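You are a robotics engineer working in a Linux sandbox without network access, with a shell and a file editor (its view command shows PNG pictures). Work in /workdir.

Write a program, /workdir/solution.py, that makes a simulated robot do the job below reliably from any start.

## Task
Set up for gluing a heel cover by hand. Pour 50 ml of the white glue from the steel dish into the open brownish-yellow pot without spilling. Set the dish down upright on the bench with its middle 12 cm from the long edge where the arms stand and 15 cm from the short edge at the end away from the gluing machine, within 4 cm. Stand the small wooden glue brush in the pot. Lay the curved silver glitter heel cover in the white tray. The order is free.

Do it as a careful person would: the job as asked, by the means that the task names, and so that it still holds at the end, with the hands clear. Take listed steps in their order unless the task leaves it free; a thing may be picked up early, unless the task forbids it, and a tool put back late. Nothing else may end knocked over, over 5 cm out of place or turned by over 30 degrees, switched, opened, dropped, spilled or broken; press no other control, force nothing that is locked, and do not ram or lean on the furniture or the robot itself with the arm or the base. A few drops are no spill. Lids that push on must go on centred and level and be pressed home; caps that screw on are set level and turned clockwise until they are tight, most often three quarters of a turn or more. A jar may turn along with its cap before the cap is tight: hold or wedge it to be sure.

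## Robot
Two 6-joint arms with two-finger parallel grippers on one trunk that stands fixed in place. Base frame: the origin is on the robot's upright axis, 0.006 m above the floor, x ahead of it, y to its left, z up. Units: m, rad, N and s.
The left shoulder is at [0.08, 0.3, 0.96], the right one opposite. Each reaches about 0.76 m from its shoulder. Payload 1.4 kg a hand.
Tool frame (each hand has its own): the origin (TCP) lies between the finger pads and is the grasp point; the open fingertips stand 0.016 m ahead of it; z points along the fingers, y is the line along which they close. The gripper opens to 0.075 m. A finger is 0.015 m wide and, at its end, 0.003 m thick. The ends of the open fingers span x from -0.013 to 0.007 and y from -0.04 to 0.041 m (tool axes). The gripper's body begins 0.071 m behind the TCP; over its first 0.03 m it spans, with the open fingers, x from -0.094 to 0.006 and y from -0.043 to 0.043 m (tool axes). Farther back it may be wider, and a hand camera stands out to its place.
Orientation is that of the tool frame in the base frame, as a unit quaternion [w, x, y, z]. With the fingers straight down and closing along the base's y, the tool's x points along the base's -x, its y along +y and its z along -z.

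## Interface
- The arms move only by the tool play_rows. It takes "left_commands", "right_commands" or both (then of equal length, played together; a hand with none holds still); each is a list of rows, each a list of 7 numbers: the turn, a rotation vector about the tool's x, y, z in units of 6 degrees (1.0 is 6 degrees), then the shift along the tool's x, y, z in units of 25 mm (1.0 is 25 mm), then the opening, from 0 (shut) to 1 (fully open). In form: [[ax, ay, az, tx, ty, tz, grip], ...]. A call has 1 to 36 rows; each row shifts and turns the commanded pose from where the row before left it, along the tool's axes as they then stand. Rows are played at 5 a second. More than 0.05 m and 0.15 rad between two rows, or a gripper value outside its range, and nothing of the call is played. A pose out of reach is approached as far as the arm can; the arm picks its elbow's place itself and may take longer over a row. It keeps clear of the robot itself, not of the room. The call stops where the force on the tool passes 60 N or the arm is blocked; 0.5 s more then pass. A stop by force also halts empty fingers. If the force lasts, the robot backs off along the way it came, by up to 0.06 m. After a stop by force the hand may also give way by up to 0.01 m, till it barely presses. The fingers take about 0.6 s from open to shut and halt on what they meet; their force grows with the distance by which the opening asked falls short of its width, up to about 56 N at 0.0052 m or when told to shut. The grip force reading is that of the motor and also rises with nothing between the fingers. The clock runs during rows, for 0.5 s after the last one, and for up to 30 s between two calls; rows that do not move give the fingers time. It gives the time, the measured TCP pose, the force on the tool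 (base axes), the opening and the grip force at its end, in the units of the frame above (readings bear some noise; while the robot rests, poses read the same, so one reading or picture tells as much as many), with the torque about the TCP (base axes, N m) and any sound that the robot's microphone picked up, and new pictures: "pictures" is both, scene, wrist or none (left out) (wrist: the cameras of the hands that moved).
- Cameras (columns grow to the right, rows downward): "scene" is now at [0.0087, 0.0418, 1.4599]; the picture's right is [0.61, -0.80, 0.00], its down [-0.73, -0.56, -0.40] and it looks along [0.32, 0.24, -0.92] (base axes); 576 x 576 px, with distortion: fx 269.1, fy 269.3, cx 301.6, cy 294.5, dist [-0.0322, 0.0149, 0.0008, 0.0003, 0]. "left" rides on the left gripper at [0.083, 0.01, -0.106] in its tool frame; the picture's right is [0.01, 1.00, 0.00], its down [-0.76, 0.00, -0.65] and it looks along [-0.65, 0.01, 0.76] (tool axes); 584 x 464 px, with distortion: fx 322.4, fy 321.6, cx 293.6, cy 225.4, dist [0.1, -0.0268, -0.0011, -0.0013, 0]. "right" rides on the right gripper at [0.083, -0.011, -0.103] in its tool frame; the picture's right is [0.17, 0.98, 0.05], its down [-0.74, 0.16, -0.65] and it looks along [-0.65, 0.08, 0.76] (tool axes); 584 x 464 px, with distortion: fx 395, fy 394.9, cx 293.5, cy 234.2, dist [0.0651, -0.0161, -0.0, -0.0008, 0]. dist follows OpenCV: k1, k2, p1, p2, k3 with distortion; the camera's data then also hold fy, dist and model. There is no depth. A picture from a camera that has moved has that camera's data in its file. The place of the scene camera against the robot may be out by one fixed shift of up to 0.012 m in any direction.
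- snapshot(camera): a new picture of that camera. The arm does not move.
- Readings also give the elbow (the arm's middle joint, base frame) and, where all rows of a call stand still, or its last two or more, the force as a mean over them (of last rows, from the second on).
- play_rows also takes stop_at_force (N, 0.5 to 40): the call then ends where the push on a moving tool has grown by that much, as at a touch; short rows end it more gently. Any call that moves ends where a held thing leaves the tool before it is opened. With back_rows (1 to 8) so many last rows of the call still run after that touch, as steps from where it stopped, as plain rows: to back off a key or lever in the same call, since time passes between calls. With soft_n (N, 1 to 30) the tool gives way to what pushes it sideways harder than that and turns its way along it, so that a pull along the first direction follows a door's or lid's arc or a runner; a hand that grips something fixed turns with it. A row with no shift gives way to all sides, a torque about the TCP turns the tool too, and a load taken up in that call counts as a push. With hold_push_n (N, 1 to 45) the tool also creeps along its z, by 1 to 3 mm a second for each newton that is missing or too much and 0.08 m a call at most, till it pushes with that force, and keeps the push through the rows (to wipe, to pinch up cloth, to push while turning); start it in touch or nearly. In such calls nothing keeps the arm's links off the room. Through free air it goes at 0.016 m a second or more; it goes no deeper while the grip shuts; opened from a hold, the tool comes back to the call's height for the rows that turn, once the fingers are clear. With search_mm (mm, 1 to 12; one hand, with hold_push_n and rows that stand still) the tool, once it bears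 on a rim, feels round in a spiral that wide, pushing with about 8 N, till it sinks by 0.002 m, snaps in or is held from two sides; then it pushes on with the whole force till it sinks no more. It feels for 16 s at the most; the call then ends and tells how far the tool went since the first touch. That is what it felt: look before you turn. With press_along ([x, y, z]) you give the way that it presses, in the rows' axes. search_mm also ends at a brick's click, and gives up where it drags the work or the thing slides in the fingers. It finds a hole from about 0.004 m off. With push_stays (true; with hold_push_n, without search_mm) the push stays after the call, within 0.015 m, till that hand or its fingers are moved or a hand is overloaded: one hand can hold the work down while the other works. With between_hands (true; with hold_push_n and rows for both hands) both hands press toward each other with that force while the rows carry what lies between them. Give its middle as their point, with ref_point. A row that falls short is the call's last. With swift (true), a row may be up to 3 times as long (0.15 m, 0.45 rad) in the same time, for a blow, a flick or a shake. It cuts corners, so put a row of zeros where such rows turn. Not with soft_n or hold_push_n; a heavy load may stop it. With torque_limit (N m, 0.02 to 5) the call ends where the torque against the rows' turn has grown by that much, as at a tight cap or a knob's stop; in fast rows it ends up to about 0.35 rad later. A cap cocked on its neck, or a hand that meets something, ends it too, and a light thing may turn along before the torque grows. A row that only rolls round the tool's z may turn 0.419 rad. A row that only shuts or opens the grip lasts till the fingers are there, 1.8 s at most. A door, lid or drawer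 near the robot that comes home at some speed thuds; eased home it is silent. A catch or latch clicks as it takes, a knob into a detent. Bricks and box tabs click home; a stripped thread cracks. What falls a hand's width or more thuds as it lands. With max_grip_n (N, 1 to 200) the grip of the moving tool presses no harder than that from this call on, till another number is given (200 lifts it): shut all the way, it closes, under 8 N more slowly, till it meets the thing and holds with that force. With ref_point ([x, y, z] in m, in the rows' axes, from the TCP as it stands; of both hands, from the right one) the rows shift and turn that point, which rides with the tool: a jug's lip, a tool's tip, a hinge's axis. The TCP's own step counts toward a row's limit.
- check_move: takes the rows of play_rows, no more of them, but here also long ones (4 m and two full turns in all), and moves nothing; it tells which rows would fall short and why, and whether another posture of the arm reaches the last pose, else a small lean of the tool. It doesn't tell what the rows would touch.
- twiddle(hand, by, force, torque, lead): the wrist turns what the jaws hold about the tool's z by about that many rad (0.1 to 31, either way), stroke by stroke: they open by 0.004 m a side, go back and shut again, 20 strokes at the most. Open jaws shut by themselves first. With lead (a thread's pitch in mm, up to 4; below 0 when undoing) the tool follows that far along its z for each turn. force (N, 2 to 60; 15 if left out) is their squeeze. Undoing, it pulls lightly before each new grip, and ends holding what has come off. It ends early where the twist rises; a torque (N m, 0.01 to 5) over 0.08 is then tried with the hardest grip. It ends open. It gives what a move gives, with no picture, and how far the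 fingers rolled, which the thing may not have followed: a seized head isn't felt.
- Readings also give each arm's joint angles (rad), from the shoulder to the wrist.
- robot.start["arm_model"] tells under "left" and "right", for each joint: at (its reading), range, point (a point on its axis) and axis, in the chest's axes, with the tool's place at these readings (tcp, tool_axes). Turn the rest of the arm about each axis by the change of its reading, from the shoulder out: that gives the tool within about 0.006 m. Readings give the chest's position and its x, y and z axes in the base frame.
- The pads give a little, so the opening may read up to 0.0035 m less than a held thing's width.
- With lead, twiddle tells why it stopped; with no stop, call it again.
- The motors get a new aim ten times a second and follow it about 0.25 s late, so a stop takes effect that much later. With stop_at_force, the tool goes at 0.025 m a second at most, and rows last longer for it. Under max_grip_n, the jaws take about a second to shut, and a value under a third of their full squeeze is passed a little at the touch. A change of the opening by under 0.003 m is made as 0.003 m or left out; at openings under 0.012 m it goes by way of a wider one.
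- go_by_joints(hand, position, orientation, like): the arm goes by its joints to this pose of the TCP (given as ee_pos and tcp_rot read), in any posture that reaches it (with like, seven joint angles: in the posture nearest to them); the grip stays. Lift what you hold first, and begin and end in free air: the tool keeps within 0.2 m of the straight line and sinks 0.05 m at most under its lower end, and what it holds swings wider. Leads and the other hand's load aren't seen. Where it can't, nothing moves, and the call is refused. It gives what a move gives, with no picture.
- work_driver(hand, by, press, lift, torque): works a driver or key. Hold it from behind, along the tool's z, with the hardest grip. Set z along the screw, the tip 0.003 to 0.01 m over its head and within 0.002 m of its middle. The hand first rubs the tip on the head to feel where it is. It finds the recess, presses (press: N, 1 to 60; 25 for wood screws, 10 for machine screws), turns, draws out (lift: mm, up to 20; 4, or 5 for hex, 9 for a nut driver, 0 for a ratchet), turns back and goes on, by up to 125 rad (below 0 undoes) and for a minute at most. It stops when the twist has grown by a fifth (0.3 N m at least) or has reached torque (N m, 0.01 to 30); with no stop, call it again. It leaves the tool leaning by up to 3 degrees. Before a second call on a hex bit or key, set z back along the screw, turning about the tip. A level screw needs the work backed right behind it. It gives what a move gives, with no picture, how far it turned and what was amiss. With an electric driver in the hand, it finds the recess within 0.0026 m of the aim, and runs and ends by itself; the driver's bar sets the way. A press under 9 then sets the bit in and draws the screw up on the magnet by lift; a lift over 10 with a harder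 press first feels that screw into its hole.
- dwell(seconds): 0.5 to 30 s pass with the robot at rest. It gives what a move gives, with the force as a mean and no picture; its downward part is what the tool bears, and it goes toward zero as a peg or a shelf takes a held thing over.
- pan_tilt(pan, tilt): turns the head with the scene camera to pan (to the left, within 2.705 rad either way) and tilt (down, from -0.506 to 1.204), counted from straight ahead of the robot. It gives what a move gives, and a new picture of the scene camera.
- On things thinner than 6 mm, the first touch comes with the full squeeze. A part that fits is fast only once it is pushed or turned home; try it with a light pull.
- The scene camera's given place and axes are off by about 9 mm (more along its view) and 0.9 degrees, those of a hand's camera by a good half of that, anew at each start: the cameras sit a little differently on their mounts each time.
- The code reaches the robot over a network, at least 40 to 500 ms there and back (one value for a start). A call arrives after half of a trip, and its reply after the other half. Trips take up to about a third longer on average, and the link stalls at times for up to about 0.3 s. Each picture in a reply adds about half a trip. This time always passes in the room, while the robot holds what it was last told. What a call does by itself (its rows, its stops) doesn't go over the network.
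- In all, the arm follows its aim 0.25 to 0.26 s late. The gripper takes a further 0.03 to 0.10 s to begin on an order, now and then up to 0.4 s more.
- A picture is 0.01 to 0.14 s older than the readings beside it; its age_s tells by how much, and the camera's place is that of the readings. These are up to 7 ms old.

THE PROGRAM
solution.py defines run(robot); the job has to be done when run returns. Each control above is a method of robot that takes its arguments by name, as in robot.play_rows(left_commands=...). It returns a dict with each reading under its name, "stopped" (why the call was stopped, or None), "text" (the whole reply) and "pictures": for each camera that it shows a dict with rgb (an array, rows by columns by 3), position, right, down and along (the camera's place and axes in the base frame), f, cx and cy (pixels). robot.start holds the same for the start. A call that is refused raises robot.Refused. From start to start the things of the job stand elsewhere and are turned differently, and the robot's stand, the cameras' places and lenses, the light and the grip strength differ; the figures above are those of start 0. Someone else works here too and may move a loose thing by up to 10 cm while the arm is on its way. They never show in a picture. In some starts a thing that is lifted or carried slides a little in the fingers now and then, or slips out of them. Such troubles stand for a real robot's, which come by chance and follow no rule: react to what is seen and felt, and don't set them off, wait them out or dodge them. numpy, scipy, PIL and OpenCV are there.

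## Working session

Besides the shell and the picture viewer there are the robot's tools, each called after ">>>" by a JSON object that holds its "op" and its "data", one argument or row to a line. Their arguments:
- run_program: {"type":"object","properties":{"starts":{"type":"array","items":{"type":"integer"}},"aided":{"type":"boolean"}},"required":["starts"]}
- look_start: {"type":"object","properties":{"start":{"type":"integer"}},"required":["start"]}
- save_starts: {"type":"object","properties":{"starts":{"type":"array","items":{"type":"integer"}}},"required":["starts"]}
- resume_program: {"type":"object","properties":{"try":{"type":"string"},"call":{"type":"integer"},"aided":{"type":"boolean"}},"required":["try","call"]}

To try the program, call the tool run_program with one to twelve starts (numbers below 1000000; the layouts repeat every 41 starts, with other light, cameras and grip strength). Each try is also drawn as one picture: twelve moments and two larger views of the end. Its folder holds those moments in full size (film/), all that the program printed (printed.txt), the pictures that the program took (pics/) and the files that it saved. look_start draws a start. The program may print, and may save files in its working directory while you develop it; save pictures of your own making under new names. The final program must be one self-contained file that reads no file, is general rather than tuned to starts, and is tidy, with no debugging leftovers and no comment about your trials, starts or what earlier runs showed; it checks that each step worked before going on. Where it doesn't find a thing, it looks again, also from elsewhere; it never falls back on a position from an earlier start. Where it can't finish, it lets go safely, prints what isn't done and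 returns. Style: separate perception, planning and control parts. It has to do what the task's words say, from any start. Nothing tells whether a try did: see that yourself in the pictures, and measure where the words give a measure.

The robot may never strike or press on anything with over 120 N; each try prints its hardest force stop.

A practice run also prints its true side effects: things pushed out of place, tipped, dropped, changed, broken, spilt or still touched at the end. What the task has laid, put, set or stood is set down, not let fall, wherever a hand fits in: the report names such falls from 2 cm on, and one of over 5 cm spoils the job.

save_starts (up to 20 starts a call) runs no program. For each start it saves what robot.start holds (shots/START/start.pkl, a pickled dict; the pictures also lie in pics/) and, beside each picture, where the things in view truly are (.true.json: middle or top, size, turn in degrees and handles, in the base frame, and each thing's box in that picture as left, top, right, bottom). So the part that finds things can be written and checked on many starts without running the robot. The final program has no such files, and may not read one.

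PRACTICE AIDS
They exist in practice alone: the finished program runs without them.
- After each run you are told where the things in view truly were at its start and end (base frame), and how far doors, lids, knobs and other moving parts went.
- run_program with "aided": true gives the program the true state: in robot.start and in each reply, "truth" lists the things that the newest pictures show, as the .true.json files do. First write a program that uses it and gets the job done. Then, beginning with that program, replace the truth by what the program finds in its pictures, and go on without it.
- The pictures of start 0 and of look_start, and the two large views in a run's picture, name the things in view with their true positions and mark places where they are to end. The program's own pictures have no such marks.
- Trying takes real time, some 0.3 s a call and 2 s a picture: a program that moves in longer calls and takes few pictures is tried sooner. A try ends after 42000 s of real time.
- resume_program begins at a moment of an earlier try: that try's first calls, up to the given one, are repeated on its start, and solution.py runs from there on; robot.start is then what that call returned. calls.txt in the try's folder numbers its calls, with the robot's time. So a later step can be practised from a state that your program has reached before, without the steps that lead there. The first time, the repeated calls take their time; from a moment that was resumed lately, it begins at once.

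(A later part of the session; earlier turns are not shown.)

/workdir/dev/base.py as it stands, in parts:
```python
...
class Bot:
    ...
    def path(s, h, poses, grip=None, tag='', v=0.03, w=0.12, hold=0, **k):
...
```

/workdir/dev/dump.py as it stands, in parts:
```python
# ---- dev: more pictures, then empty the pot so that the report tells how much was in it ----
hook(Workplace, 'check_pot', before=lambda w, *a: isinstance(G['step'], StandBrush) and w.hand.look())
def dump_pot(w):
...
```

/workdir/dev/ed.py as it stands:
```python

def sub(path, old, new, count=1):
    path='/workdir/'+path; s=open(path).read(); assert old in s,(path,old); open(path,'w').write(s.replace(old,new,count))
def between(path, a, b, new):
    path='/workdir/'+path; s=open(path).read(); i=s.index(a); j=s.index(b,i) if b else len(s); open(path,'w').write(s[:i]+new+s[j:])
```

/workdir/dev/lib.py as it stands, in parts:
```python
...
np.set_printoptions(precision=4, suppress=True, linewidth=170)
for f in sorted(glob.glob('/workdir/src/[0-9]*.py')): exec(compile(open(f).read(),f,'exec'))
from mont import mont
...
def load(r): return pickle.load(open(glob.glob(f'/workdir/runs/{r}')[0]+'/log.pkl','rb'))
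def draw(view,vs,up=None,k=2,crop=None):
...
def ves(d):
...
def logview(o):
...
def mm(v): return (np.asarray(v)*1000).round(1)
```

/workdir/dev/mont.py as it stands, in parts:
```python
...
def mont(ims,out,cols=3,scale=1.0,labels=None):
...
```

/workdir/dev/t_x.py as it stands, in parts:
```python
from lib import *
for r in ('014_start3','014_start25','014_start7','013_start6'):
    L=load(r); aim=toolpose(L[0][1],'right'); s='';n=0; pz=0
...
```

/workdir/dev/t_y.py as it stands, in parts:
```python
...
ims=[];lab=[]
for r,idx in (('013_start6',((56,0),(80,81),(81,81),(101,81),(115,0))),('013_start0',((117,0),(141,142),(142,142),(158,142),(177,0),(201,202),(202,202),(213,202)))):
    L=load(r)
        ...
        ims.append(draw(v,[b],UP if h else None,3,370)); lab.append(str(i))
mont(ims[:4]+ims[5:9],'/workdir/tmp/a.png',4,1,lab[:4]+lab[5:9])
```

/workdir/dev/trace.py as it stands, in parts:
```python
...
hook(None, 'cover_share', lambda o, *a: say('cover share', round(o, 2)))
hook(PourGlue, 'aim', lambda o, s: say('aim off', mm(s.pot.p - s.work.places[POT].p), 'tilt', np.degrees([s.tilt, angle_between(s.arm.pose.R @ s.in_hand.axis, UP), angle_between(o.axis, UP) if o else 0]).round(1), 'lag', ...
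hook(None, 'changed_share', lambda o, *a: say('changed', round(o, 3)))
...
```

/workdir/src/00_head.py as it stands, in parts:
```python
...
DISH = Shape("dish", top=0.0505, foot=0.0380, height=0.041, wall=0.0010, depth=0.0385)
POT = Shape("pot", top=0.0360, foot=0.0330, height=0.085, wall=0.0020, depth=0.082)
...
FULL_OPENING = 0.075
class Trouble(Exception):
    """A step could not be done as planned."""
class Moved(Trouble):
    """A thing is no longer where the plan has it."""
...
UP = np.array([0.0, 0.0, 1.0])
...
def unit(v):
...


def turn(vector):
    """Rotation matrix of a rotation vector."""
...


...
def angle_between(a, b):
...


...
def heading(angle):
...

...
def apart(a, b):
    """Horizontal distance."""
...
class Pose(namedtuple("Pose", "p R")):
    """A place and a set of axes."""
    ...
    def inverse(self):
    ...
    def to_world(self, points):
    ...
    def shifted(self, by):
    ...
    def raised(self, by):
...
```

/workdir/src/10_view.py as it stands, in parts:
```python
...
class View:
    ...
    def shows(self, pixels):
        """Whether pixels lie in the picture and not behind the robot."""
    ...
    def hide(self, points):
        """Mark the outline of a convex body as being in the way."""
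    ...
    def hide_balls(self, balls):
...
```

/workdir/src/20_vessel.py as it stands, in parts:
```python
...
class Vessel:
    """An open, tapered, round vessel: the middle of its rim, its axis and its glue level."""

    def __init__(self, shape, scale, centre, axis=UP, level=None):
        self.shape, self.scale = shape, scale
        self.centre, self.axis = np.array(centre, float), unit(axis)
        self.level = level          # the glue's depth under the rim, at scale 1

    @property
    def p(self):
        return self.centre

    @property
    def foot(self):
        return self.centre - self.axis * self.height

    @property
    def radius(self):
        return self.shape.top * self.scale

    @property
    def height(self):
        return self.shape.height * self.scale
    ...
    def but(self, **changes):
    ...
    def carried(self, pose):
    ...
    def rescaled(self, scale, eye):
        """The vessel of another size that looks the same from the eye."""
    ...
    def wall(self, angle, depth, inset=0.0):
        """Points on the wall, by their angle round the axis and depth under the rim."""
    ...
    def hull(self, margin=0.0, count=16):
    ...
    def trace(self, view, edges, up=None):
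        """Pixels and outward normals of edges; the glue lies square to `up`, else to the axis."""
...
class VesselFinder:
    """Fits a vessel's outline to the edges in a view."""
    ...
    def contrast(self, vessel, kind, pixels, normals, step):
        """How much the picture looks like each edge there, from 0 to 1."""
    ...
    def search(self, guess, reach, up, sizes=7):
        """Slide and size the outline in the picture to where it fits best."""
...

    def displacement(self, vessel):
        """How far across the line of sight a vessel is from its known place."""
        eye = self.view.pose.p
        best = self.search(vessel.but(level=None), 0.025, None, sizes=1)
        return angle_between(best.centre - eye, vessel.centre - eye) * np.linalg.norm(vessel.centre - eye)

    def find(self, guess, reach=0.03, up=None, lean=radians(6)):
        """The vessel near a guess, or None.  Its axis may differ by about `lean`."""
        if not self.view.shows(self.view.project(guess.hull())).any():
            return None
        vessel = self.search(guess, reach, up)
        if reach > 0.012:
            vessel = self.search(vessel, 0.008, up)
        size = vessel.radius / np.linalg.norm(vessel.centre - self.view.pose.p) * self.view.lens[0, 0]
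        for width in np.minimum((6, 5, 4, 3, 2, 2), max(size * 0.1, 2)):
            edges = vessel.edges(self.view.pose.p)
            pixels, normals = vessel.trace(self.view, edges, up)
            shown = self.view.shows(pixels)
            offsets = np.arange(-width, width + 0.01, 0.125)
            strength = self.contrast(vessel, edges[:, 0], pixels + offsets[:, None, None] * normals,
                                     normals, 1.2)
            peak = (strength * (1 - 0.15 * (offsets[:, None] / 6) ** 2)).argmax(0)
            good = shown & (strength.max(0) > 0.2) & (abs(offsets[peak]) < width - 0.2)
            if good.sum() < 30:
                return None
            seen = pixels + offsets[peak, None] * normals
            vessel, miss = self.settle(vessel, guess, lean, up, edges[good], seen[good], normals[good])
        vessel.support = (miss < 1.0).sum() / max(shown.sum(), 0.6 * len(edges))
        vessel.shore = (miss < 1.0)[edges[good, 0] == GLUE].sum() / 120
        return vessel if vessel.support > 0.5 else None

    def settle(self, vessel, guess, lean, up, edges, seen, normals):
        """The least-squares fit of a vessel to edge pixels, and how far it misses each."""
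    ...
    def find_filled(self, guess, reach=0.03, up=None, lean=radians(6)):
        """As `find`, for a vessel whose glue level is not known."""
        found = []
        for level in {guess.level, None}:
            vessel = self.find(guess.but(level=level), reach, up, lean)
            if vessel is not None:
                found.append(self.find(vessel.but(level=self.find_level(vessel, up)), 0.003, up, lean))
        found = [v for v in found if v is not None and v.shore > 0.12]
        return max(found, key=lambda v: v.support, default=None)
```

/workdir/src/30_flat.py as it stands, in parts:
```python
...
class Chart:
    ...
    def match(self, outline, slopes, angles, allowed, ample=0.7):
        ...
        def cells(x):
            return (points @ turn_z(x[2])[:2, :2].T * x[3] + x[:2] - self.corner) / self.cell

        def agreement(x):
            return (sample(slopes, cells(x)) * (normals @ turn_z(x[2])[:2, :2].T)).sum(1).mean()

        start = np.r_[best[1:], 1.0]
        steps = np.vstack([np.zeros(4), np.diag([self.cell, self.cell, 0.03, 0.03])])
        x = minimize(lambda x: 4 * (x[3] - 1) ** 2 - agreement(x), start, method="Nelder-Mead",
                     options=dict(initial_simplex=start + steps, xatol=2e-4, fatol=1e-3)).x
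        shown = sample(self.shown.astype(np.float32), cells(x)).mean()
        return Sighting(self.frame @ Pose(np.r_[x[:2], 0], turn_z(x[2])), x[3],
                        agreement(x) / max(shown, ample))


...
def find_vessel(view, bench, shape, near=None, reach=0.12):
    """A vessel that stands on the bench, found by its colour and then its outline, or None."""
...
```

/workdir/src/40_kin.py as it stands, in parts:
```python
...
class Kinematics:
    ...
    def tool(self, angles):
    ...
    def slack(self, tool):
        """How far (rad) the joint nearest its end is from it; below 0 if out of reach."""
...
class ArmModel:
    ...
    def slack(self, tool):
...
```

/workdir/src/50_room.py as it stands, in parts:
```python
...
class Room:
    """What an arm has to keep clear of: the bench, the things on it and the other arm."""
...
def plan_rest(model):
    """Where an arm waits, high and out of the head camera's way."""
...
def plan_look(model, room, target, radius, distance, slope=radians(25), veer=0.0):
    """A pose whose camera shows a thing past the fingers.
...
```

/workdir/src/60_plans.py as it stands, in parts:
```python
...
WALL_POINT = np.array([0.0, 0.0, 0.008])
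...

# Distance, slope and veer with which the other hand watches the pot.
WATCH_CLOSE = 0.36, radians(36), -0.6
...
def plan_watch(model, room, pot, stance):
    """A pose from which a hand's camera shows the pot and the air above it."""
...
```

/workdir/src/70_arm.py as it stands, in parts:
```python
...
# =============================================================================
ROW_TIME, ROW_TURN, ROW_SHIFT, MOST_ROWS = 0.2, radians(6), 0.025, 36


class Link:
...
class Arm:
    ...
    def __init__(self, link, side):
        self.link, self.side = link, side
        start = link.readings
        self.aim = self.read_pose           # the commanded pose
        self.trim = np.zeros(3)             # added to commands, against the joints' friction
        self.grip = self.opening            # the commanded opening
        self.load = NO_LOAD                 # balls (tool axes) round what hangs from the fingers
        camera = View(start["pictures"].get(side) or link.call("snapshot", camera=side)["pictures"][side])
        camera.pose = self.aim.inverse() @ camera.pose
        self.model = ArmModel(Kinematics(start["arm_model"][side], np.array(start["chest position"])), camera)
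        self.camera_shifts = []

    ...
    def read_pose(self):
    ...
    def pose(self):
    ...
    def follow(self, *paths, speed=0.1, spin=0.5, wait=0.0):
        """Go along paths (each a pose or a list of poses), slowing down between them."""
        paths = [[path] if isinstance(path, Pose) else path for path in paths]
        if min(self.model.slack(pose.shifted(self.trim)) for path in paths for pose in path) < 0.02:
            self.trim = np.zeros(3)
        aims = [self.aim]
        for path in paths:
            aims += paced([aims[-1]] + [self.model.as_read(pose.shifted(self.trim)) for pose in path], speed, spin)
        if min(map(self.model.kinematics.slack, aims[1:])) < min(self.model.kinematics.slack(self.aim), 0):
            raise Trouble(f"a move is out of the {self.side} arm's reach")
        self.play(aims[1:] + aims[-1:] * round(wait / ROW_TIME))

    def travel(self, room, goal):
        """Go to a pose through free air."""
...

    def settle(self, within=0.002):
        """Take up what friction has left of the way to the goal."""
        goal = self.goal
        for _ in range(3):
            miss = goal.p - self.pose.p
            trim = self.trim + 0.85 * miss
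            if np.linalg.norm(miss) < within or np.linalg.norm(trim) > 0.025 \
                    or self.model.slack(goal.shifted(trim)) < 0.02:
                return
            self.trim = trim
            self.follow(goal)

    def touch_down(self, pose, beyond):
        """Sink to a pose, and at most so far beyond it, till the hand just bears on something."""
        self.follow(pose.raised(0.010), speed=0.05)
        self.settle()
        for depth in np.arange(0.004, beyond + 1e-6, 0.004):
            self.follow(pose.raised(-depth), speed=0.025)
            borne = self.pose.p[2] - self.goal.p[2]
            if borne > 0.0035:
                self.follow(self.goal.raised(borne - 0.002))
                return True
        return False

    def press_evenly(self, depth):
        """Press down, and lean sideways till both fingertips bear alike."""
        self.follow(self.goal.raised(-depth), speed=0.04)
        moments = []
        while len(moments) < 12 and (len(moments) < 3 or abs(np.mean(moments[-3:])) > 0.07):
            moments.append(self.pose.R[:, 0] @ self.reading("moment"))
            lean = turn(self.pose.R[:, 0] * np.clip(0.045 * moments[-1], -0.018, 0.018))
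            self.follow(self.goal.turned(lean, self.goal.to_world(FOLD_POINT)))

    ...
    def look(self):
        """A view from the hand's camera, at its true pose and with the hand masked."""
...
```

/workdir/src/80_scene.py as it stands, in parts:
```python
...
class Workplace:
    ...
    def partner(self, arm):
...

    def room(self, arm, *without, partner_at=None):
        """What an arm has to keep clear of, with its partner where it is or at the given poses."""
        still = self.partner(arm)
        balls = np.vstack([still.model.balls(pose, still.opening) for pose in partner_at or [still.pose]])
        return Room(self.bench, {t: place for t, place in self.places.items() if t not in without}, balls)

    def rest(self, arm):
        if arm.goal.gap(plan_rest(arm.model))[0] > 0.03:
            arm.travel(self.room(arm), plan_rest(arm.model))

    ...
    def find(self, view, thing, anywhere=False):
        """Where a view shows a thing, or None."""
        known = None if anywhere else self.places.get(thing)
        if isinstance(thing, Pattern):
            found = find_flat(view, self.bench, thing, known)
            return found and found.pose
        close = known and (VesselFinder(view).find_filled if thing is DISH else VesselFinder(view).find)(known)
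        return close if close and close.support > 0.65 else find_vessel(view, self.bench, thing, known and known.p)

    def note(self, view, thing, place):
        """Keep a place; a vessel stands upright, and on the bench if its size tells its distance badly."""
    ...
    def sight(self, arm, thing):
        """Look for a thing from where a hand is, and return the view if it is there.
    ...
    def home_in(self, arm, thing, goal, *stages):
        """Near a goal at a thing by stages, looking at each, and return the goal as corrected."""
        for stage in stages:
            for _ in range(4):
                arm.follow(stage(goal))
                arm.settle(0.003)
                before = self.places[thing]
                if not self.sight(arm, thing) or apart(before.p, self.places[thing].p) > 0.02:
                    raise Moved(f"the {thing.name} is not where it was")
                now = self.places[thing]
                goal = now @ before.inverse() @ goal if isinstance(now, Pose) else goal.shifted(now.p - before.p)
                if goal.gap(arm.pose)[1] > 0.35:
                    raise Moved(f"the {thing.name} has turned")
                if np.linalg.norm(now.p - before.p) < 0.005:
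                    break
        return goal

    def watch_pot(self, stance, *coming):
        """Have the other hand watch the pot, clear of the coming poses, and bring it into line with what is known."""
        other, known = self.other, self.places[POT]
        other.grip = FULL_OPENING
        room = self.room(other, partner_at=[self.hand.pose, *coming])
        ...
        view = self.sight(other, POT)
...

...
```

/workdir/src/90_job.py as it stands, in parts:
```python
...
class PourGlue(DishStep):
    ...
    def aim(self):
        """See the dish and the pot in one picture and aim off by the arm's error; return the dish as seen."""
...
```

```bash
cd /workdir/dev && cat > held.py <<'E'
from lib import *
S=[]
for r in sorted(glob.glob('/workdir/runs/0*')):
    r=r.split('/')[-1]
    if not '008'<=r<'015': continue
    try: L=load(r)
    except Exception: continue
    first=None
    for i,(t,o) in enumerate(L):
        if o.get('control')=='snapshot' and 'measure_hold' in o['stack'] and o.get('in_hand') and 'pose' in o:
            if 'pick_up' in o['stack']: first=o['in_hand']
            if first is None: continue
            T=Pose(*o['tools']['right'])
            if (T.R@first['axis'])[2]<.97: continue
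            S.append((f'{r[:3]}s{r[9:]}:{i}',{k:o[k] for k in ('pictures','pose','hidden','tools')},first,'pick_up' in o['stack']))
o0=[s for s in S if s[0]=='014s3:172'][0]; L=load('015_start3')
for i in (2,11,14,23): S.append((f'015:{i}',dict(o0[1],pictures=L[i][1]['pictures']),o0[2],False))
pickle.dump(S,open('/workdir/tmp/held.pkl','wb')); print([s[0] for s in S])
E
python held.py; cat > t_held.py <<'E'
from lib import *
def find_held(self, dish, tool):
    pinch = tool.to_world(WALL_POINT)
    across = tool.R[:, 1]; along = unit(np.cross(dish.axis, across)); down = np.cross(along, across)
    edges = dish.but(level=None).edges(self.view.pose.p)[::2]
    def moved(x):
        slide, pivot, sag, roll, aside = x
        spin = turn(across * pivot * 0.02 + along * sag * 0.02)
        return dish.but(centre=pinch + spin @ (dish.p - pinch) + (down * slide + along * roll + across * aside) * 1e-3, axis=spin @ dish.axis)
    def score(x, step):
        pixels, normals = moved(x).trace(self.view, edges)
        return self.contrast(dish, edges[:, 0], pixels, normals, step).mean() - np.square(x) @ [1e-5, 1e-4, 3e-4, 3e-4, 1e-3]
    trials = sorted((np.array([*x, 0, 0, 0]) for x in itertools.product(np.arange(-6, 25, 1.5), np.arange(-9, 10, 1.5))), key=lambda x: -score(x, 5))
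    best=[]
    for x in trials[:4]:
        for step in (5, 2):
            x = minimize(lambda x: -score(x, step), x, method="Nelder-Mead", options=dict(initial_simplex=x + np.eye(6, 5) * step / 2, xatol=0.2, fatol=0.003)).x
        best.append(x)
    x=max(best,key=lambda x:score(x,2))
    v=moved(x); px,n=v.trace(self.view,edges); v.support=(self.contrast(dish,edges[:,0],px,n,2)>.5).sum()/self.view.shows(px).sum()
    return v,x
S=pickle.load(open('/workdir/tmp/held.pkl','rb')); ims=[];lab=[]
for n,o,first,pk in S:
    v=logview(o); T=Pose(*o['tools']['right']); d=ves(first).carried(T); t=time.time()
    f,x=find_held(VesselFinder(v),d,T); print(n,'*'*pk,x.round(1),round(f.support,2),round(time.time()-t,1))
    ims.append(draw(v,[f.but(level=None)],k=1)[:330]); lab.append(n)
mont(ims[-24:],'/workdir/tmp/a.png',4,.72,lab[-24:])
E
OMP_NUM_THREADS=1 python t_held.py
```

```text
['009s0:73', '009s0:78', '009s22:81', '013s0:137', '013s0:141', '013s0:158', '013s0:198', '013s0:201', '013s0:213', '013s6:77', '013s6:80', '013s6:101', '014s12:76', '014s12:79', '014s12:96', '014s25:90', '014s25:93', '014s25:105', '014s3:172', '014s3:231', '014s3:256', '014s3:258', '014s7:81', '014s7:84', '014s7:102', '015:2', '015:11', '015:14', '015:23']
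009s0:73 * [ 1.9  0.4 -1.4 -4.6 -0.3] 1.0 0.3
009s0:78  [ 2.  -5.   1.3  2.   3.1] 0.64 0.2
009s22:81 * [ 4.9 -0.2 -1.  -6.3  2.2] 1.0 0.2
013s0:137 * [ 5.  -0.4 -2.1 -5.3  1.6] 1.0 0.3
013s0:141  [ 3.2 -0.  -1.5 -4.5  0.7] 1.0 0.2
013s0:158  [ 1.4  1.  -1.4 -3.4 -0.7] 1.0 0.2
013s0:198 * [-0.2  0.1 -1.6 -5.1  1. ] 1.0 0.3
013s0:201  [-2.4  0.8 -0.8 -4.1 -0.1] 1.0 0.2
013s0:213  [-0.7  0.6 -2.5 -4.8 -0.2] 0.97 0.2
013s6:77 * [-0.9  0.9 -0.5 -3.7 -2.3] 1.0 0.3
013s6:80  [11.2  0.6 -0.8 -4.7  0.5] 1.0 0.3
013s6:101  [ 7.2  2.9 -1.9 -2.  -1.1] 0.88 0.2
014s12:76 * [ 3.5 -1.4 -1.2 -3.3  0.7] 1.0 0.2
014s12:79  [ 2.7 -1.2 -1.1 -2.9 -0.6] 1.0 0.2
014s12:96  [ 3.2  0.  -0.2 -2.5 -1.2] 0.98 0.3
014s25:90 * [ 1.1 -1.2 -0.1 -3.2  0.2] 0.95 0.2
014s25:93  [ 0.9 -1.7  0.4 -2.9  1.6] 0.85 0.2
014s25:105  [ 2.3 -3.1  0.1 -2.8  1.6] 1.0 0.2
014s3:172 * [12.9 10.1  2.4 -1.8  1.7] 1.0 0.3
014s3:231 * [ 1.3 -1.1  0.2 -1.4  1.2] 1.0 0.3
014s3:256 * [ 3.3 -0.6  0.2 -1.1  0.3] 1.0 0.2
014s3:258  [ 4.7 -3.5  0.5  0.5 -0.3] 1.0 0.2
014s7:81 * [ 5.5  0.2 -0.3 -6.7  0.4] 1.0 0.3
014s7:84  [ 3.8  0.4  1.  -4.3  1.8] 0.73 0.2
014s7:102  [ 7.3  3.3 -0.6 -6.3  0.5] 1.0 0.2
015:2  [12.8 10.2  2.3 -1.9  0.9] 1.0 0.3
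015:11  [13.  10.1  2.3 -1.5  1.7] 1.0 0.2
015:14  [26.2 -5.9  0.3 -6.8  1.1] 0.97 0.2
015:23  [25.8 -5.   0.3 -4.4  0.6] 0.97 0.2
```

View /workdir/tmp/a.png

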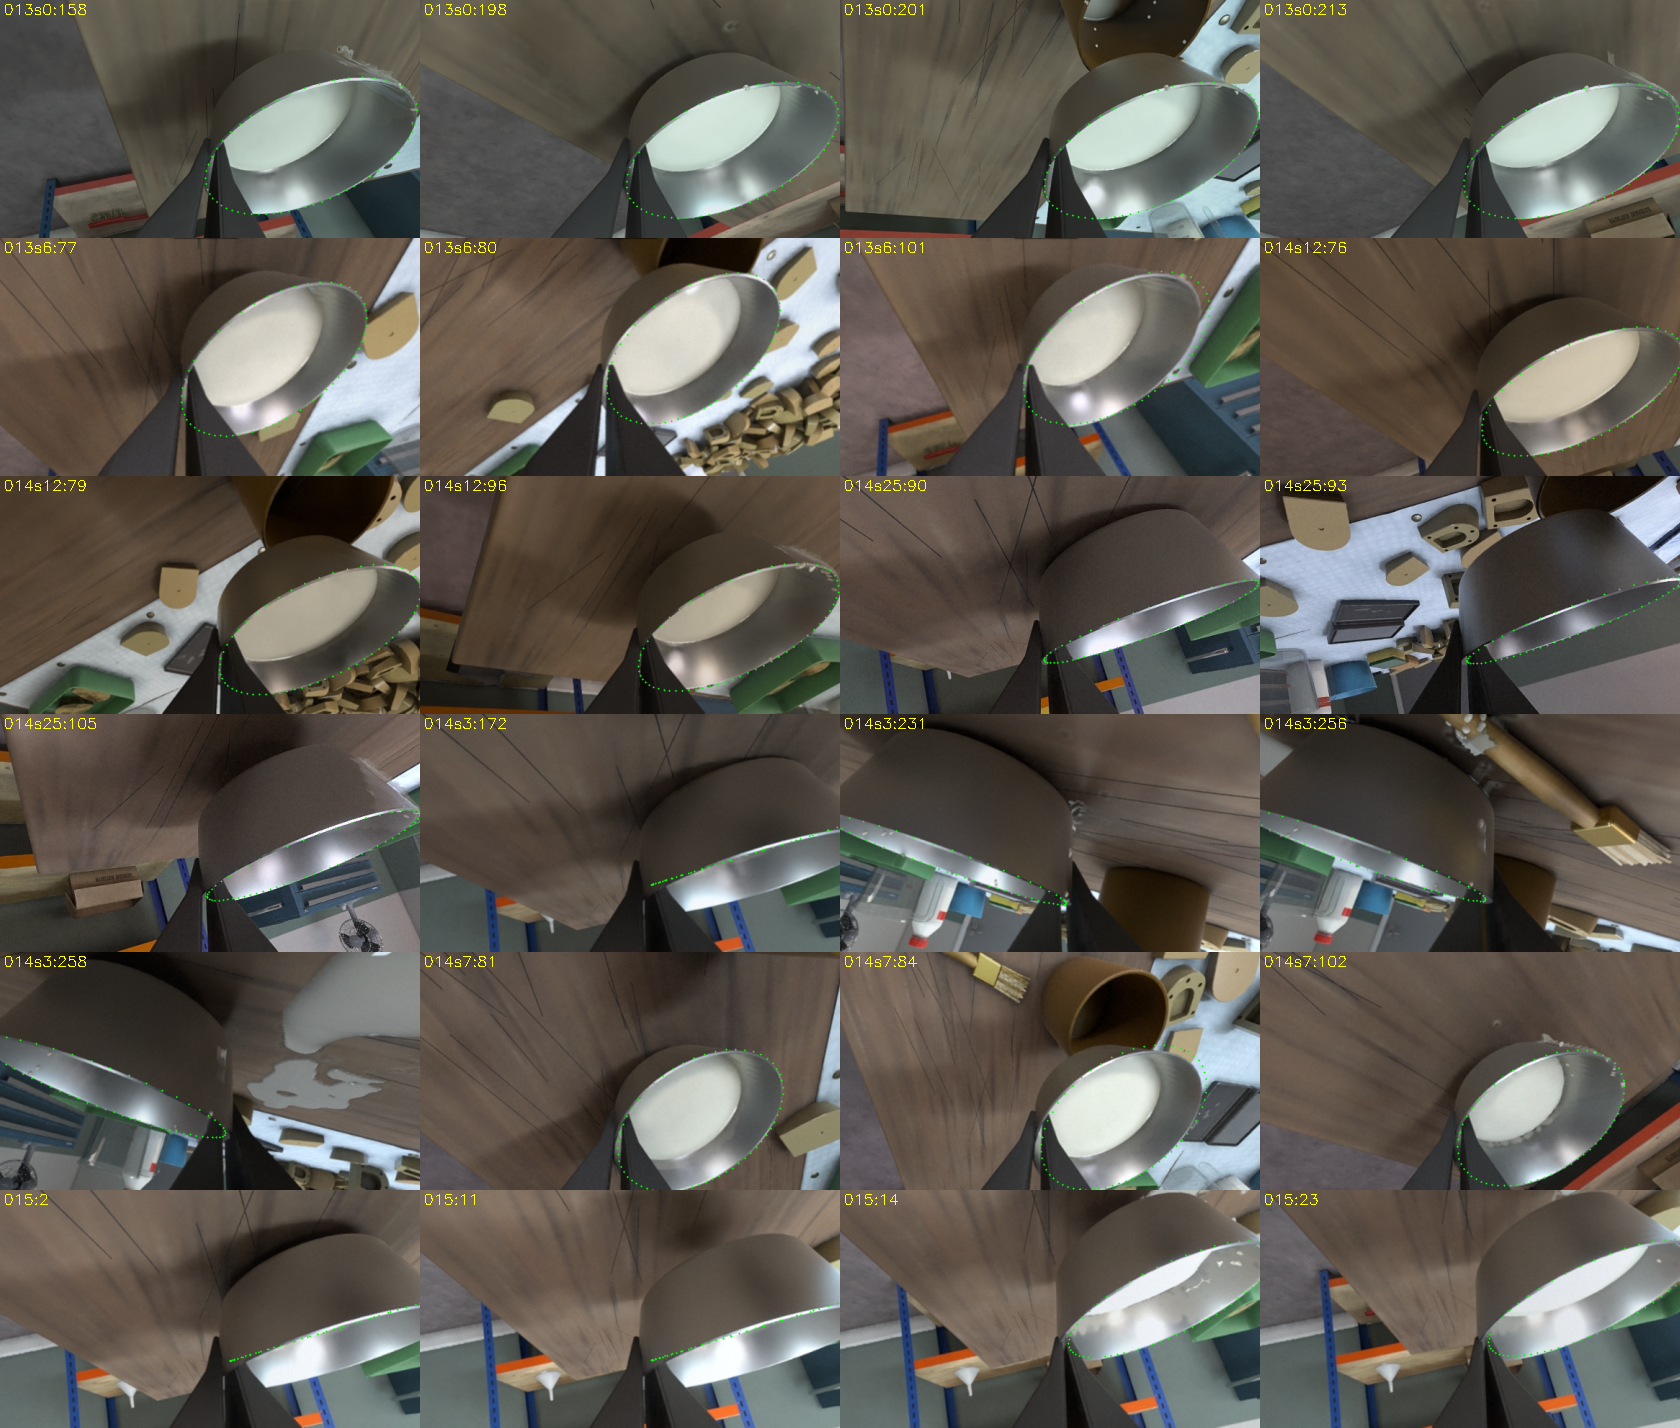

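```bash
cd /workdir && cp -r src tmp/src_014 && cat > tmp/p.py <<'E'
import sys; sys.path.insert(0,'/workdir/dev')
from ed import *
V,P,A,S,J=('/workdir/src/'+n+'.py' for n in ('20_vessel','60_plans','70_arm','80_scene','90_job'))
between(V,'    def displacement(self, vessel):','    def find(self, guess, reach','''    def support(self, vessel):
        """The share of a vessel's unhidden edges that show where they should."""
        edges = vessel.but(level=None).edges(self.view.pose.p)
        pixels, normals = vessel.trace(self.view, edges)
        clear = self.contrast(vessel, edges[:, 0], pixels, normals, 2.0) > 0.5
        return (clear.sum() + 5) / (self.view.shows(pixels).sum() + 5)

''')
sub(V,'''        return max(found, key=lambda v: v.support, default=None)
''','''        return max(found, key=lambda v: v.support, default=None)

    def find_again(self, known, reach=0.03):
        """An upright vessel near its known place; its level is read anew if the view is steep enough."""
        if known.level is not None and unit(self.view.pose.p - known.p)[2] > 0.5:
            return self.find_filled(known, reach)
        found = self.find(known.but(level=None), reach)
        return found and found.but(level=known.level)

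    def find_held(self, dish, pinch, across):
        """A dish whose wall is pinched at a point, as it has slid and turned about it."""
        eye = self.view.pose.p
        along = unit(np.cross(dish.axis, across))
        ways = np.array([np.cross(along, across), along, across])
        edges = dish.but(level=None).edges(eye)[::2]
        near = (dish.wall(edges[:, 1], 0.0) - dish.p) @ (eye - dish.p) > dish.radius ** 2

        def moved(x):
            spin = turn((across * x[3] + along * x[4]) * 0.02)
            return dish.but(centre=pinch + spin @ (dish.p - pinch) + x[:3] @ ways * 1e-3, axis=spin @ dish.axis)

        def misfit(x, step):
            trial = moved(x)
            # Seen edge on, the far side of the rim would only count the near side again.
            weight = np.where(near, 1.0, np.clip(unit(eye - trial.p) @ trial.axis / 0.14, 0, 0.5))
            contrast = self.contrast(dish, edges[:, 0], *trial.trace(self.view, edges), step)
            return np.square(x) @ [2e-5, 2e-4, 1e-3, 2e-4, 4e-4] - (weight * contrast).mean()

        def refined(x):
            for step in (5, 2):
                x = minimize(misfit, x, (step,), method="Nelder-Mead",
                             options=dict(initial_simplex=x + np.eye(6, 5) * step / 2, xatol=0.2, fatol=0.003)).x
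            return x

        trials = [np.array([slide, 0, 0, pivot, 0]) for slide in np.arange(-6, 25, 1.5) for pivot in range(-9, 10, 2)]
        trials = [np.zeros(5)] + sorted(trials, key=lambda x: misfit(x, 5))[:3]
        return moved(min(map(refined, trials), key=lambda x: misfit(x, 2)))
''')
# arm
sub(A,'''ROW_TIME, ROW_TURN, ROW_SHIFT, MOST_ROWS = 0.2, radians(6), 0.025, 36
''','''ROW_TIME, ROW_TURN, ROW_SHIFT, MOST_ROWS = 0.2, radians(6), 0.025, 36
BEARING_LAG = 0.012     # friction alone doesn't hold a hand so far above its command
''')
sub(A,'''    @property
    def opening(self):''','''    @property
    def lag(self):
        """How far the hand stays above the commanded pose."""
        return self.read_pose.p[2] - self.aim.p[2]

    @property
    def opening(self):''')
sub(A,'''        if min(self.model.slack(pose.shifted(self.trim)) for path in paths for pose in path) < 0.02:
            self.trim = np.zeros(3)
''','''        for share in (0.7, 0.5, 0.0):
            if min(self.model.slack(pose.shifted(self.trim)) for path in paths for pose in path) < 0.02:
                self.trim = self.trim * share
''')
sub(A,"against the joints' friction","against friction and sag")
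between(A,'    def settle(self, within','    def press_evenly','''    def settle(self, within=0.002):
        """Take up what friction and sag have left of the way to the goal."""
        goal = self.goal
        for _ in range(3):
            miss = goal.p - self.pose.p
            trims = [self.trim + share * miss for share in (0.85, 0.4)]
            trims = [t for t in trims if np.linalg.norm(t) < 0.045 and self.model.slack(goal.shifted(t)) > 0.02]
            if np.linalg.norm(miss) < within or not trims:
                return
            self.trim = trims[0]
            self.follow(goal, speed=0.05)

    def touch_down(self, pose, beyond):
        """Sink to a pose, and at most so far beyond it; return whether the hand has come to bear on something."""
        self.follow(pose.raised(0.016), speed=0.05)
        self.settle()
        while self.pose.p[2] > pose.p[2] - beyond:
            height = self.pose.p[2]
            step = np.clip(BEARING_LAG + 0.002 - self.lag, 0.005, min(0.012, height - pose.p[2] + beyond + 0.005))
            self.follow(self.goal.raised(-step), speed=0.025)
            if self.lag > BEARING_LAG and height - self.pose.p[2] < 0.3 * step:
                self.trim = np.zeros(3)
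                self.follow(Pose(self.pose.p - UP * 0.004, pose.R))
                return True
        return False

''')
# scene
sub(S,"close = known and (VesselFinder(view).find_filled if thing is DISH else VesselFinder(view).find)(known)","close = known and VesselFinder(view).find_again(known)")
between(S,'    def room(self, arm','    def rest(self','''    def room(self, arm, *without, partner_rests=False):
        """What an arm has to keep clear of."""
        still = self.partner(arm)
        balls = still.model.balls(plan_rest(still.model) if partner_rests else still.pose, still.opening)
        return Room(self.bench, {t: place for t, place in self.places.items() if t not in without}, balls)

''')
sub(S,"apart(before.p, self.places[thing].p) > 0.02:","apart(before.p, self.places[thing].p) > 0.03:")
between(S,'    def watch_pot(self',None,'''    def land_at(self, arm, thing, grasp):
        """Set the fingertips on the bench at a flat thing; what they feel corrects the arm's height."""
        for _ in range(3):
            grasp = self.home_in(arm, thing, grasp, lambda pose: pose.raised(0.03))
            if not arm.touch_down(grasp, 0.03):
                raise Trouble("the fingers don't find the bench")
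            error = arm.pose.p[2] - grasp.p[2]
            arm.model.offset = arm.model.offset - UP * error
            if abs(error) < 0.005:
                break
        return grasp

    def watch_pot(self):
        """Have the other hand watch the pot, and bring what it sees into line with what is known."""
        other, known = self.other, self.places[POT]
        other.grip = FULL_OPENING
        other.travel(self.room(other), plan_watch(other.model, self.room(other), known))
        if not self.sight(other, POT) or apart(known.p, self.places[POT].p) > 0.045:
            raise Moved("the pot is not where it was")
        other.model.offset = other.model.offset + known.p - self.places[POT].p
        self.places[POT] = known

    def check_pot(self, in_front):
        """A view from the watching hand, in which the pot has to stand where it stood."""
        view, known = self.other.look(), self.places[POT]
        view.hide_balls(self.hand.balls)
        clear = copy.deepcopy(view)
        clear.hide(in_front)
        if VesselFinder(clear).support(known) < 0.45:
            self.note(view, POT, find_vessel(view, self.bench, POT, known.p) or known)
            raise Moved("the pot is not where it was")
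        return view


''')
between(P,'# Distance, slope and veer with which',None,'''def plan_watch(model, room, pot):
    """A pose from which a hand's camera shows the pot and the air above it."""
    return plan_look(model, room, pot.centre, 0.085, 0.36, slope=radians(36), veer=-0.6)


''')
E
python tmp/p.py; cd dev; cat > t_held.py <<'E'
from lib import *
S=pickle.load(open('/workdir/tmp/held.pkl','rb')); ims=[];lab=[]; s=''
for n,o,first,pk in S:
    v=logview(o); T=Pose(*o['tools']['right'])
    if pk or n=='015:2': ih=ves(first); s+='\n'
    ov=lambda d:max((d.p-np.array([[-.001,0,.016],[.007,0,.016]]))@d.axis)
    F=VesselFinder(v); f=F.find_held(ih.carried(T),T.to_world(WALL_POINT),T.R[:,1]); new=f.carried(T.inverse())
    s+=f'{n} {ov(ih)*1000:.0f}>{ov(new)*1000:.0f} a{np.degrees(angle_between(ih.axis,new.axis)):.0f} sup {F.support(ih.carried(T)):.2f}>{F.support(f):.2f} | '; ih=new
print(s)
for r,I in (('014_start3',(141,145,161,196,208)),('014_start25',(127,129,143))):
    L=load(r)
    for i in I:
        o=L[i][1]; k=ves(o['places']['dish']); f=VesselFinder(logview(o)).find_again(k); print(r,i,f and (round(f.support,2),mm(f.p-k.p),round(np.degrees(angle_between(f.axis,UP)),1)))
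for r in ('014_start25','014_start7','014_start12','013_start6','013_start0'):
    L=load(r); s=r
    for i,(t,o) in enumerate(L):
        if o.get('control')=='snapshot' and 'aim' in o['stack']:
            v=logview(o); v.hide(ves(o['in_hand']).carried(Pose(*o['tools']['right'])).hull(.006)); F=VesselFinder(v); k=ves(o['places']['pot'])
            s+=f" {F.support(k):.2f}/"+'/'.join(f"{max(F.support(k.shifted(heading(a)*d)) for a in np.arange(12)*.52):.2f}"[1:] for d in (.008,.02))
        if t=='StandBrush' and 'right' in o.get('pictures',{}) and 'lambda' in o['stack']:
            k=ves(o['places']['pot']); f=VesselFinder(logview(o)).find(k,.015); print('  over pot',i,f and (f.support,mm(f.p-k.p)))
    print(s)
E
OMP_NUM_THREADS=1 python t_held.py
```

```text
Traceback (most recent call last):
  File "/workdir/tmp/p.py", line 4, in <module>
    between(V,'    def displacement(self, vessel):','    def find(self, guess, reach','''    def support(self, vessel):
    ~~~~~~~^^^^^^^^^^^^^^^^^^^^^^^^^^^^^^^^^^^^^^^^^^^^^^^^^^^^^^^^^^^^^^^^^^^^^^^^^^^^^^^^^^^^^^^^^^^^^^^^^^^^^^^^^^^^
  File "/workdir/dev/ed.py", line 5, in between
    path='/workdir/'+path; s=open(path).read(); i=s.index(a); j=s.index(b,i) if b else len(s); open(path,'w').write(s[:i]+new+s[j:])
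                             ~~~~^^^^^^
FileNotFoundError: [Errno 2] No such file or directory: '/workdir//workdir/src/20_vessel.py'
Traceback (most recent call last):
  File "/workdir/dev/t_held.py", line 7, in <module>
    F=VesselFinder(v); f=F.find_held(ih.carried(T),T.to_world(WALL_POINT),T.R[:,1]); new=f.carried(T.inverse())
                         ^^^^^^^^^^^
AttributeError: 'VesselFinder' object has no attribute 'find_held'
```

```bash
cd /workdir && sed -i "s#'/workdir/src/'+n#'src/'+n#" tmp/p.py && cat >> dev/ed.py <<'E'
H,W,V,F,K,R,P,A,S,J=('src/'+n+'.py' for n in ('00_head','10_view','20_vessel','30_flat','40_kin','50_room','60_plans','70_arm','80_scene','90_job'))
E
python tmp/p.py; cd dev; OMP_NUM_THREADS=1 python t_held.py
```

```text
009s0:73 16>15 a1 sup 0.49>1.00 | 009s0:78 15>14 a1 sup 0.99>0.99 | 
009s22:81 16>11 a2 sup 0.46>1.00 | 
013s0:137 16>12 a2 sup 0.62>1.00 | 013s0:141 12>10 a0 sup 1.00>0.99 | 013s0:158 10>9 a1 sup 0.99>1.00 | 
013s0:198 16>16 a2 sup 0.15>1.00 | 013s0:201 16>14 a0 sup 0.96>0.98 | 013s0:213 14>13 a1 sup 0.94>0.99 | 
013s6:77 16>14 a1 sup 0.60>1.00 | 013s6:80 14>5 a1 sup 0.38>1.00 | 013s6:101 5>6 a1 sup 0.98>0.99 | 
014s12:76 20>16 a2 sup 0.81>1.00 | 014s12:79 16>13 a1 sup 1.00>0.96 | 014s12:96 13>11 a2 sup 0.61>0.99 | 
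014s25:90 22>21 a2 sup 0.83>0.98 | 014s25:93 21>21 a1 sup 0.83>0.90 | 014s25:105 21>19 a3 sup 0.55>0.99 | 
014s3:172 26>23 a5 sup 0.27>1.00 | 
014s3:231 24>22 a1 sup 0.70>1.00 | 
014s3:256 24>22 a1 sup 0.33>0.93 | 014s3:258 22>21 a3 sup 0.51>1.00 | 
014s7:81 24>15 a2 sup 0.28>1.00 | 014s7:84 15>14 a1 sup 0.94>0.98 | 014s7:102 14>14 a3 sup 0.70>1.00 | 
015:2 26>23 a5 sup 0.27>1.00 | 015:11 23>22 a0 sup 1.00>1.00 | 015:14 22>3 a4 sup 0.24>0.97 | 015:23 3>1 a0 sup 0.99>0.99 | 
014_start3 141 (np.float64(0.96), array([-0.8,  2.7,  1.4]), np.float64(0.2))
014_start3 145 (np.float64(0.98), array([ 0.2,  0.2, -1.6]), np.float64(0.1))
014_start3 161 (np.float64(0.89), array([ 0.8, -0.7, -0.2]), np.float64(0.2))
014_start3 196 (np.float64(0.87), array([ 0.3,  3.4, -1.4]), np.float64(0.1))
014_start3 208 (np.float64(0.56), array([ 34.4,   9.5, -11.4]), np.float64(0.9))
014_start25 127 (np.float64(1.0), array([-1.1, -2.2,  4.3]), np.float64(0.4))
014_start25 129 (np.float64(0.93), array([-0.3,  0.5, -0.4]), np.float64(0.1))
014_start25 143 (np.float64(0.95), array([ 0.6,  0. , -0.2]), np.float64(0.2))
014_start25
  over pot 228 None
  over pot 232 (np.float64(0.9401709401709403), array([-0.7, -0.1, -3.1]))
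014_start7
014_start12
  over pot 137 None
  over pot 142 (np.float64(0.5982905982905983), array([ 2.5,  4.3, -1.5]))
013_start6 0.20/.88/.63 0.33/.92/.58
013_start0 0.22/.97/.60 0.64/.00/.50 0.19/.67/.59 0.50/.00/.60
```

```bash
cd /workdir && cat > tmp/p.py <<'E'
import sys; sys.path.insert(0,'/workdir/dev')
from ed import *
between(V,'        ways = np.array([np.cross','        def refined','''        down = np.cross(along, across)
        edges = dish.but(level=None).edges(eye)[::2]
        near = (dish.wall(edges[:, 1], 0.0) - dish.p) @ (eye - dish.p) > dish.radius ** 2

        def moved(x):
            spin = turn((across * x[2] + along * x[3]) * 0.02)
            return dish.but(centre=pinch + spin @ (dish.p - pinch) + (down * x[0] + across * x[1]) * 1e-3,
                            axis=spin @ dish.axis)

        def misfit(x, step):
            trial = moved(x).rescaled(dish.scale * (0.98 + 0.01 * x[4]), pinch)
            # Seen edge on, the far side of the rim would only count the near side again.
            weight = np.where(near, 1.0, np.clip(unit(eye - trial.p) @ trial.axis / 0.14, 0, 0.5))
            contrast = self.contrast(dish, edges[:, 0], *trial.trace(self.view, edges), step)
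            return np.square(x) @ [2e-5, 6e-4, 2e-4, 4e-4, 4e-4] - (weight * contrast).mean()

''')
sub(V,"np.array([slide, 0, 0, pivot, 0])","np.array([slide, 0, pivot, 0, 0])")
E
python tmp/p.py; cd dev; cat > t_x.py <<'E'
from lib import *
exec(open('t_held.py').read().split('for r,I')[0])
ims=[];lab=[]
L=load('014_start3'); o=L[208][1]; k=ves(o['places']['dish']).but(level=None); v=logview(o); ims.append(draw(v,[k,VesselFinder(v).find(k)],k=1)); lab.append('208')
for r in ('014_start25','014_start7','014_start12','013_start6','013_start0'):
    L=load(r); s=r; n=0
    for i,(t,o) in enumerate(L):
        if t=='PourGlue' and 'left' in o.get('pictures',{}) and 'sight' not in o['stack']:
            v=logview(o); v.hide(ves(o['in_hand']).carried(Pose(*o['tools']['right'])).hull(.006)); F=VesselFinder(v); k=ves(o['places']['pot'])
            b=F.search(k,.005,None,sizes=1)
            s+=f" {F.support(k):.2f}>{F.support(b):.2f}({np.linalg.norm(b.p-k.p)*1000:.0f})"+f"/{max(F.support(F.search(k.shifted(heading(a)*.03),.005,None,sizes=1)) for a in np.arange(8)*.785):.2f}"
            n+=1
            if n==1 and r in('013_start6',) or (r,i)==('014_start25',102):
                v.rgb[v.hidden>0]//=2; ims.append(draw(v,[k],k=1)); lab.append(f'{r} {i}')
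    print(s)
mont(ims,'/workdir/tmp/a.png',3,1,lab)
E
OMP_NUM_THREADS=1 python t_x.py
```

```text
009s0:73 16>18 a2 sup 0.49>0.19 | 009s0:78 18>18 a0 sup 0.25>0.25 | 
009s22:81 16>21 a1 sup 0.46>0.31 | 
013s0:137 16>16 a2 sup 0.62>0.30 | 013s0:141 16>15 a0 sup 0.51>0.45 | 013s0:158 15>15 a1 sup 0.41>0.45 | 
013s0:198 16>20 a2 sup 0.15>0.36 | 013s0:201 20>20 a1 sup 0.49>0.39 | 013s0:213 20>20 a1 sup 0.52>0.57 | 
013s6:77 16>16 a2 sup 0.60>0.41 | 013s6:80 16>11 a2 sup 0.40>0.57 | 013s6:101 11>12 a0 sup 0.64>0.57 | 
014s12:76 20>18 a2 sup 0.81>0.49 | 014s12:79 18>17 a1 sup 0.72>0.63 | 014s12:96 17>17 a2 sup 0.47>0.51 | 
014s25:90 22>22 a2 sup 0.83>0.93 | 014s25:93 22>20 a1 sup 0.76>0.71 | 014s25:105 20>21 a3 sup 0.46>0.85 | 
014s3:172 26>23 a5 sup 0.27>0.96 | 
014s3:231 24>24 a2 sup 0.70>0.91 | 
014s3:256 24>22 a1 sup 0.33>0.93 | 014s3:258 22>21 a4 sup 0.55>0.92 | 
014s7:81 24>23 a3 sup 0.28>0.20 | 014s7:84 23>20 a4 sup 0.36>0.40 | 014s7:102 20>18 a2 sup 0.38>0.39 | 
015:2 26>23 a5 sup 0.27>0.86 | 015:11 23>23 a1 sup 0.76>1.00 | 015:14 23>1 a4 sup 0.26>0.67 | 015:23 1>1 a0 sup 0.56>0.55 | 
014_start25 1.00>1.00(1)/0.34 1.00>1.00(1)/0.31 0.97>0.99(2)/0.46 0.98>1.00(2)/0.39
014_start7 1.00>1.00(1)/0.37 1.00>1.00(1)/0.40 0.95>0.92(2)/0.35 0.94>0.92(2)/0.41 0.90>0.86(3)/0.36 0.86>0.84(1)/0.41 0.90>0.89(2)/0.41
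014_start12 0.47>1.00(5)/0.40 0.46>1.00(6)/0.40 0.56>0.88(3)/0.46 0.56>0.83(5)/0.41 0.53>0.86(4)/0.43 0.51>0.80(5)/0.46 0.50>0.92(6)/0.39
013_start6 1.00>1.00(1)/0.28 1.00>1.00(1)/0.27 0.98>0.98(1)/0.30 0.95>0.84(2)/0.28 0.95>0.95(0)/0.32
013_start0 1.00>1.00(0)/0.21 1.00>1.00(2)/0.17 0.99>0.99(2)/0.28 0.87>0.93(1)/0.26 0.93>0.94(1)/0.27 0.95>0.94(1)/0.23 0.90>0.88(2)/0.31
```

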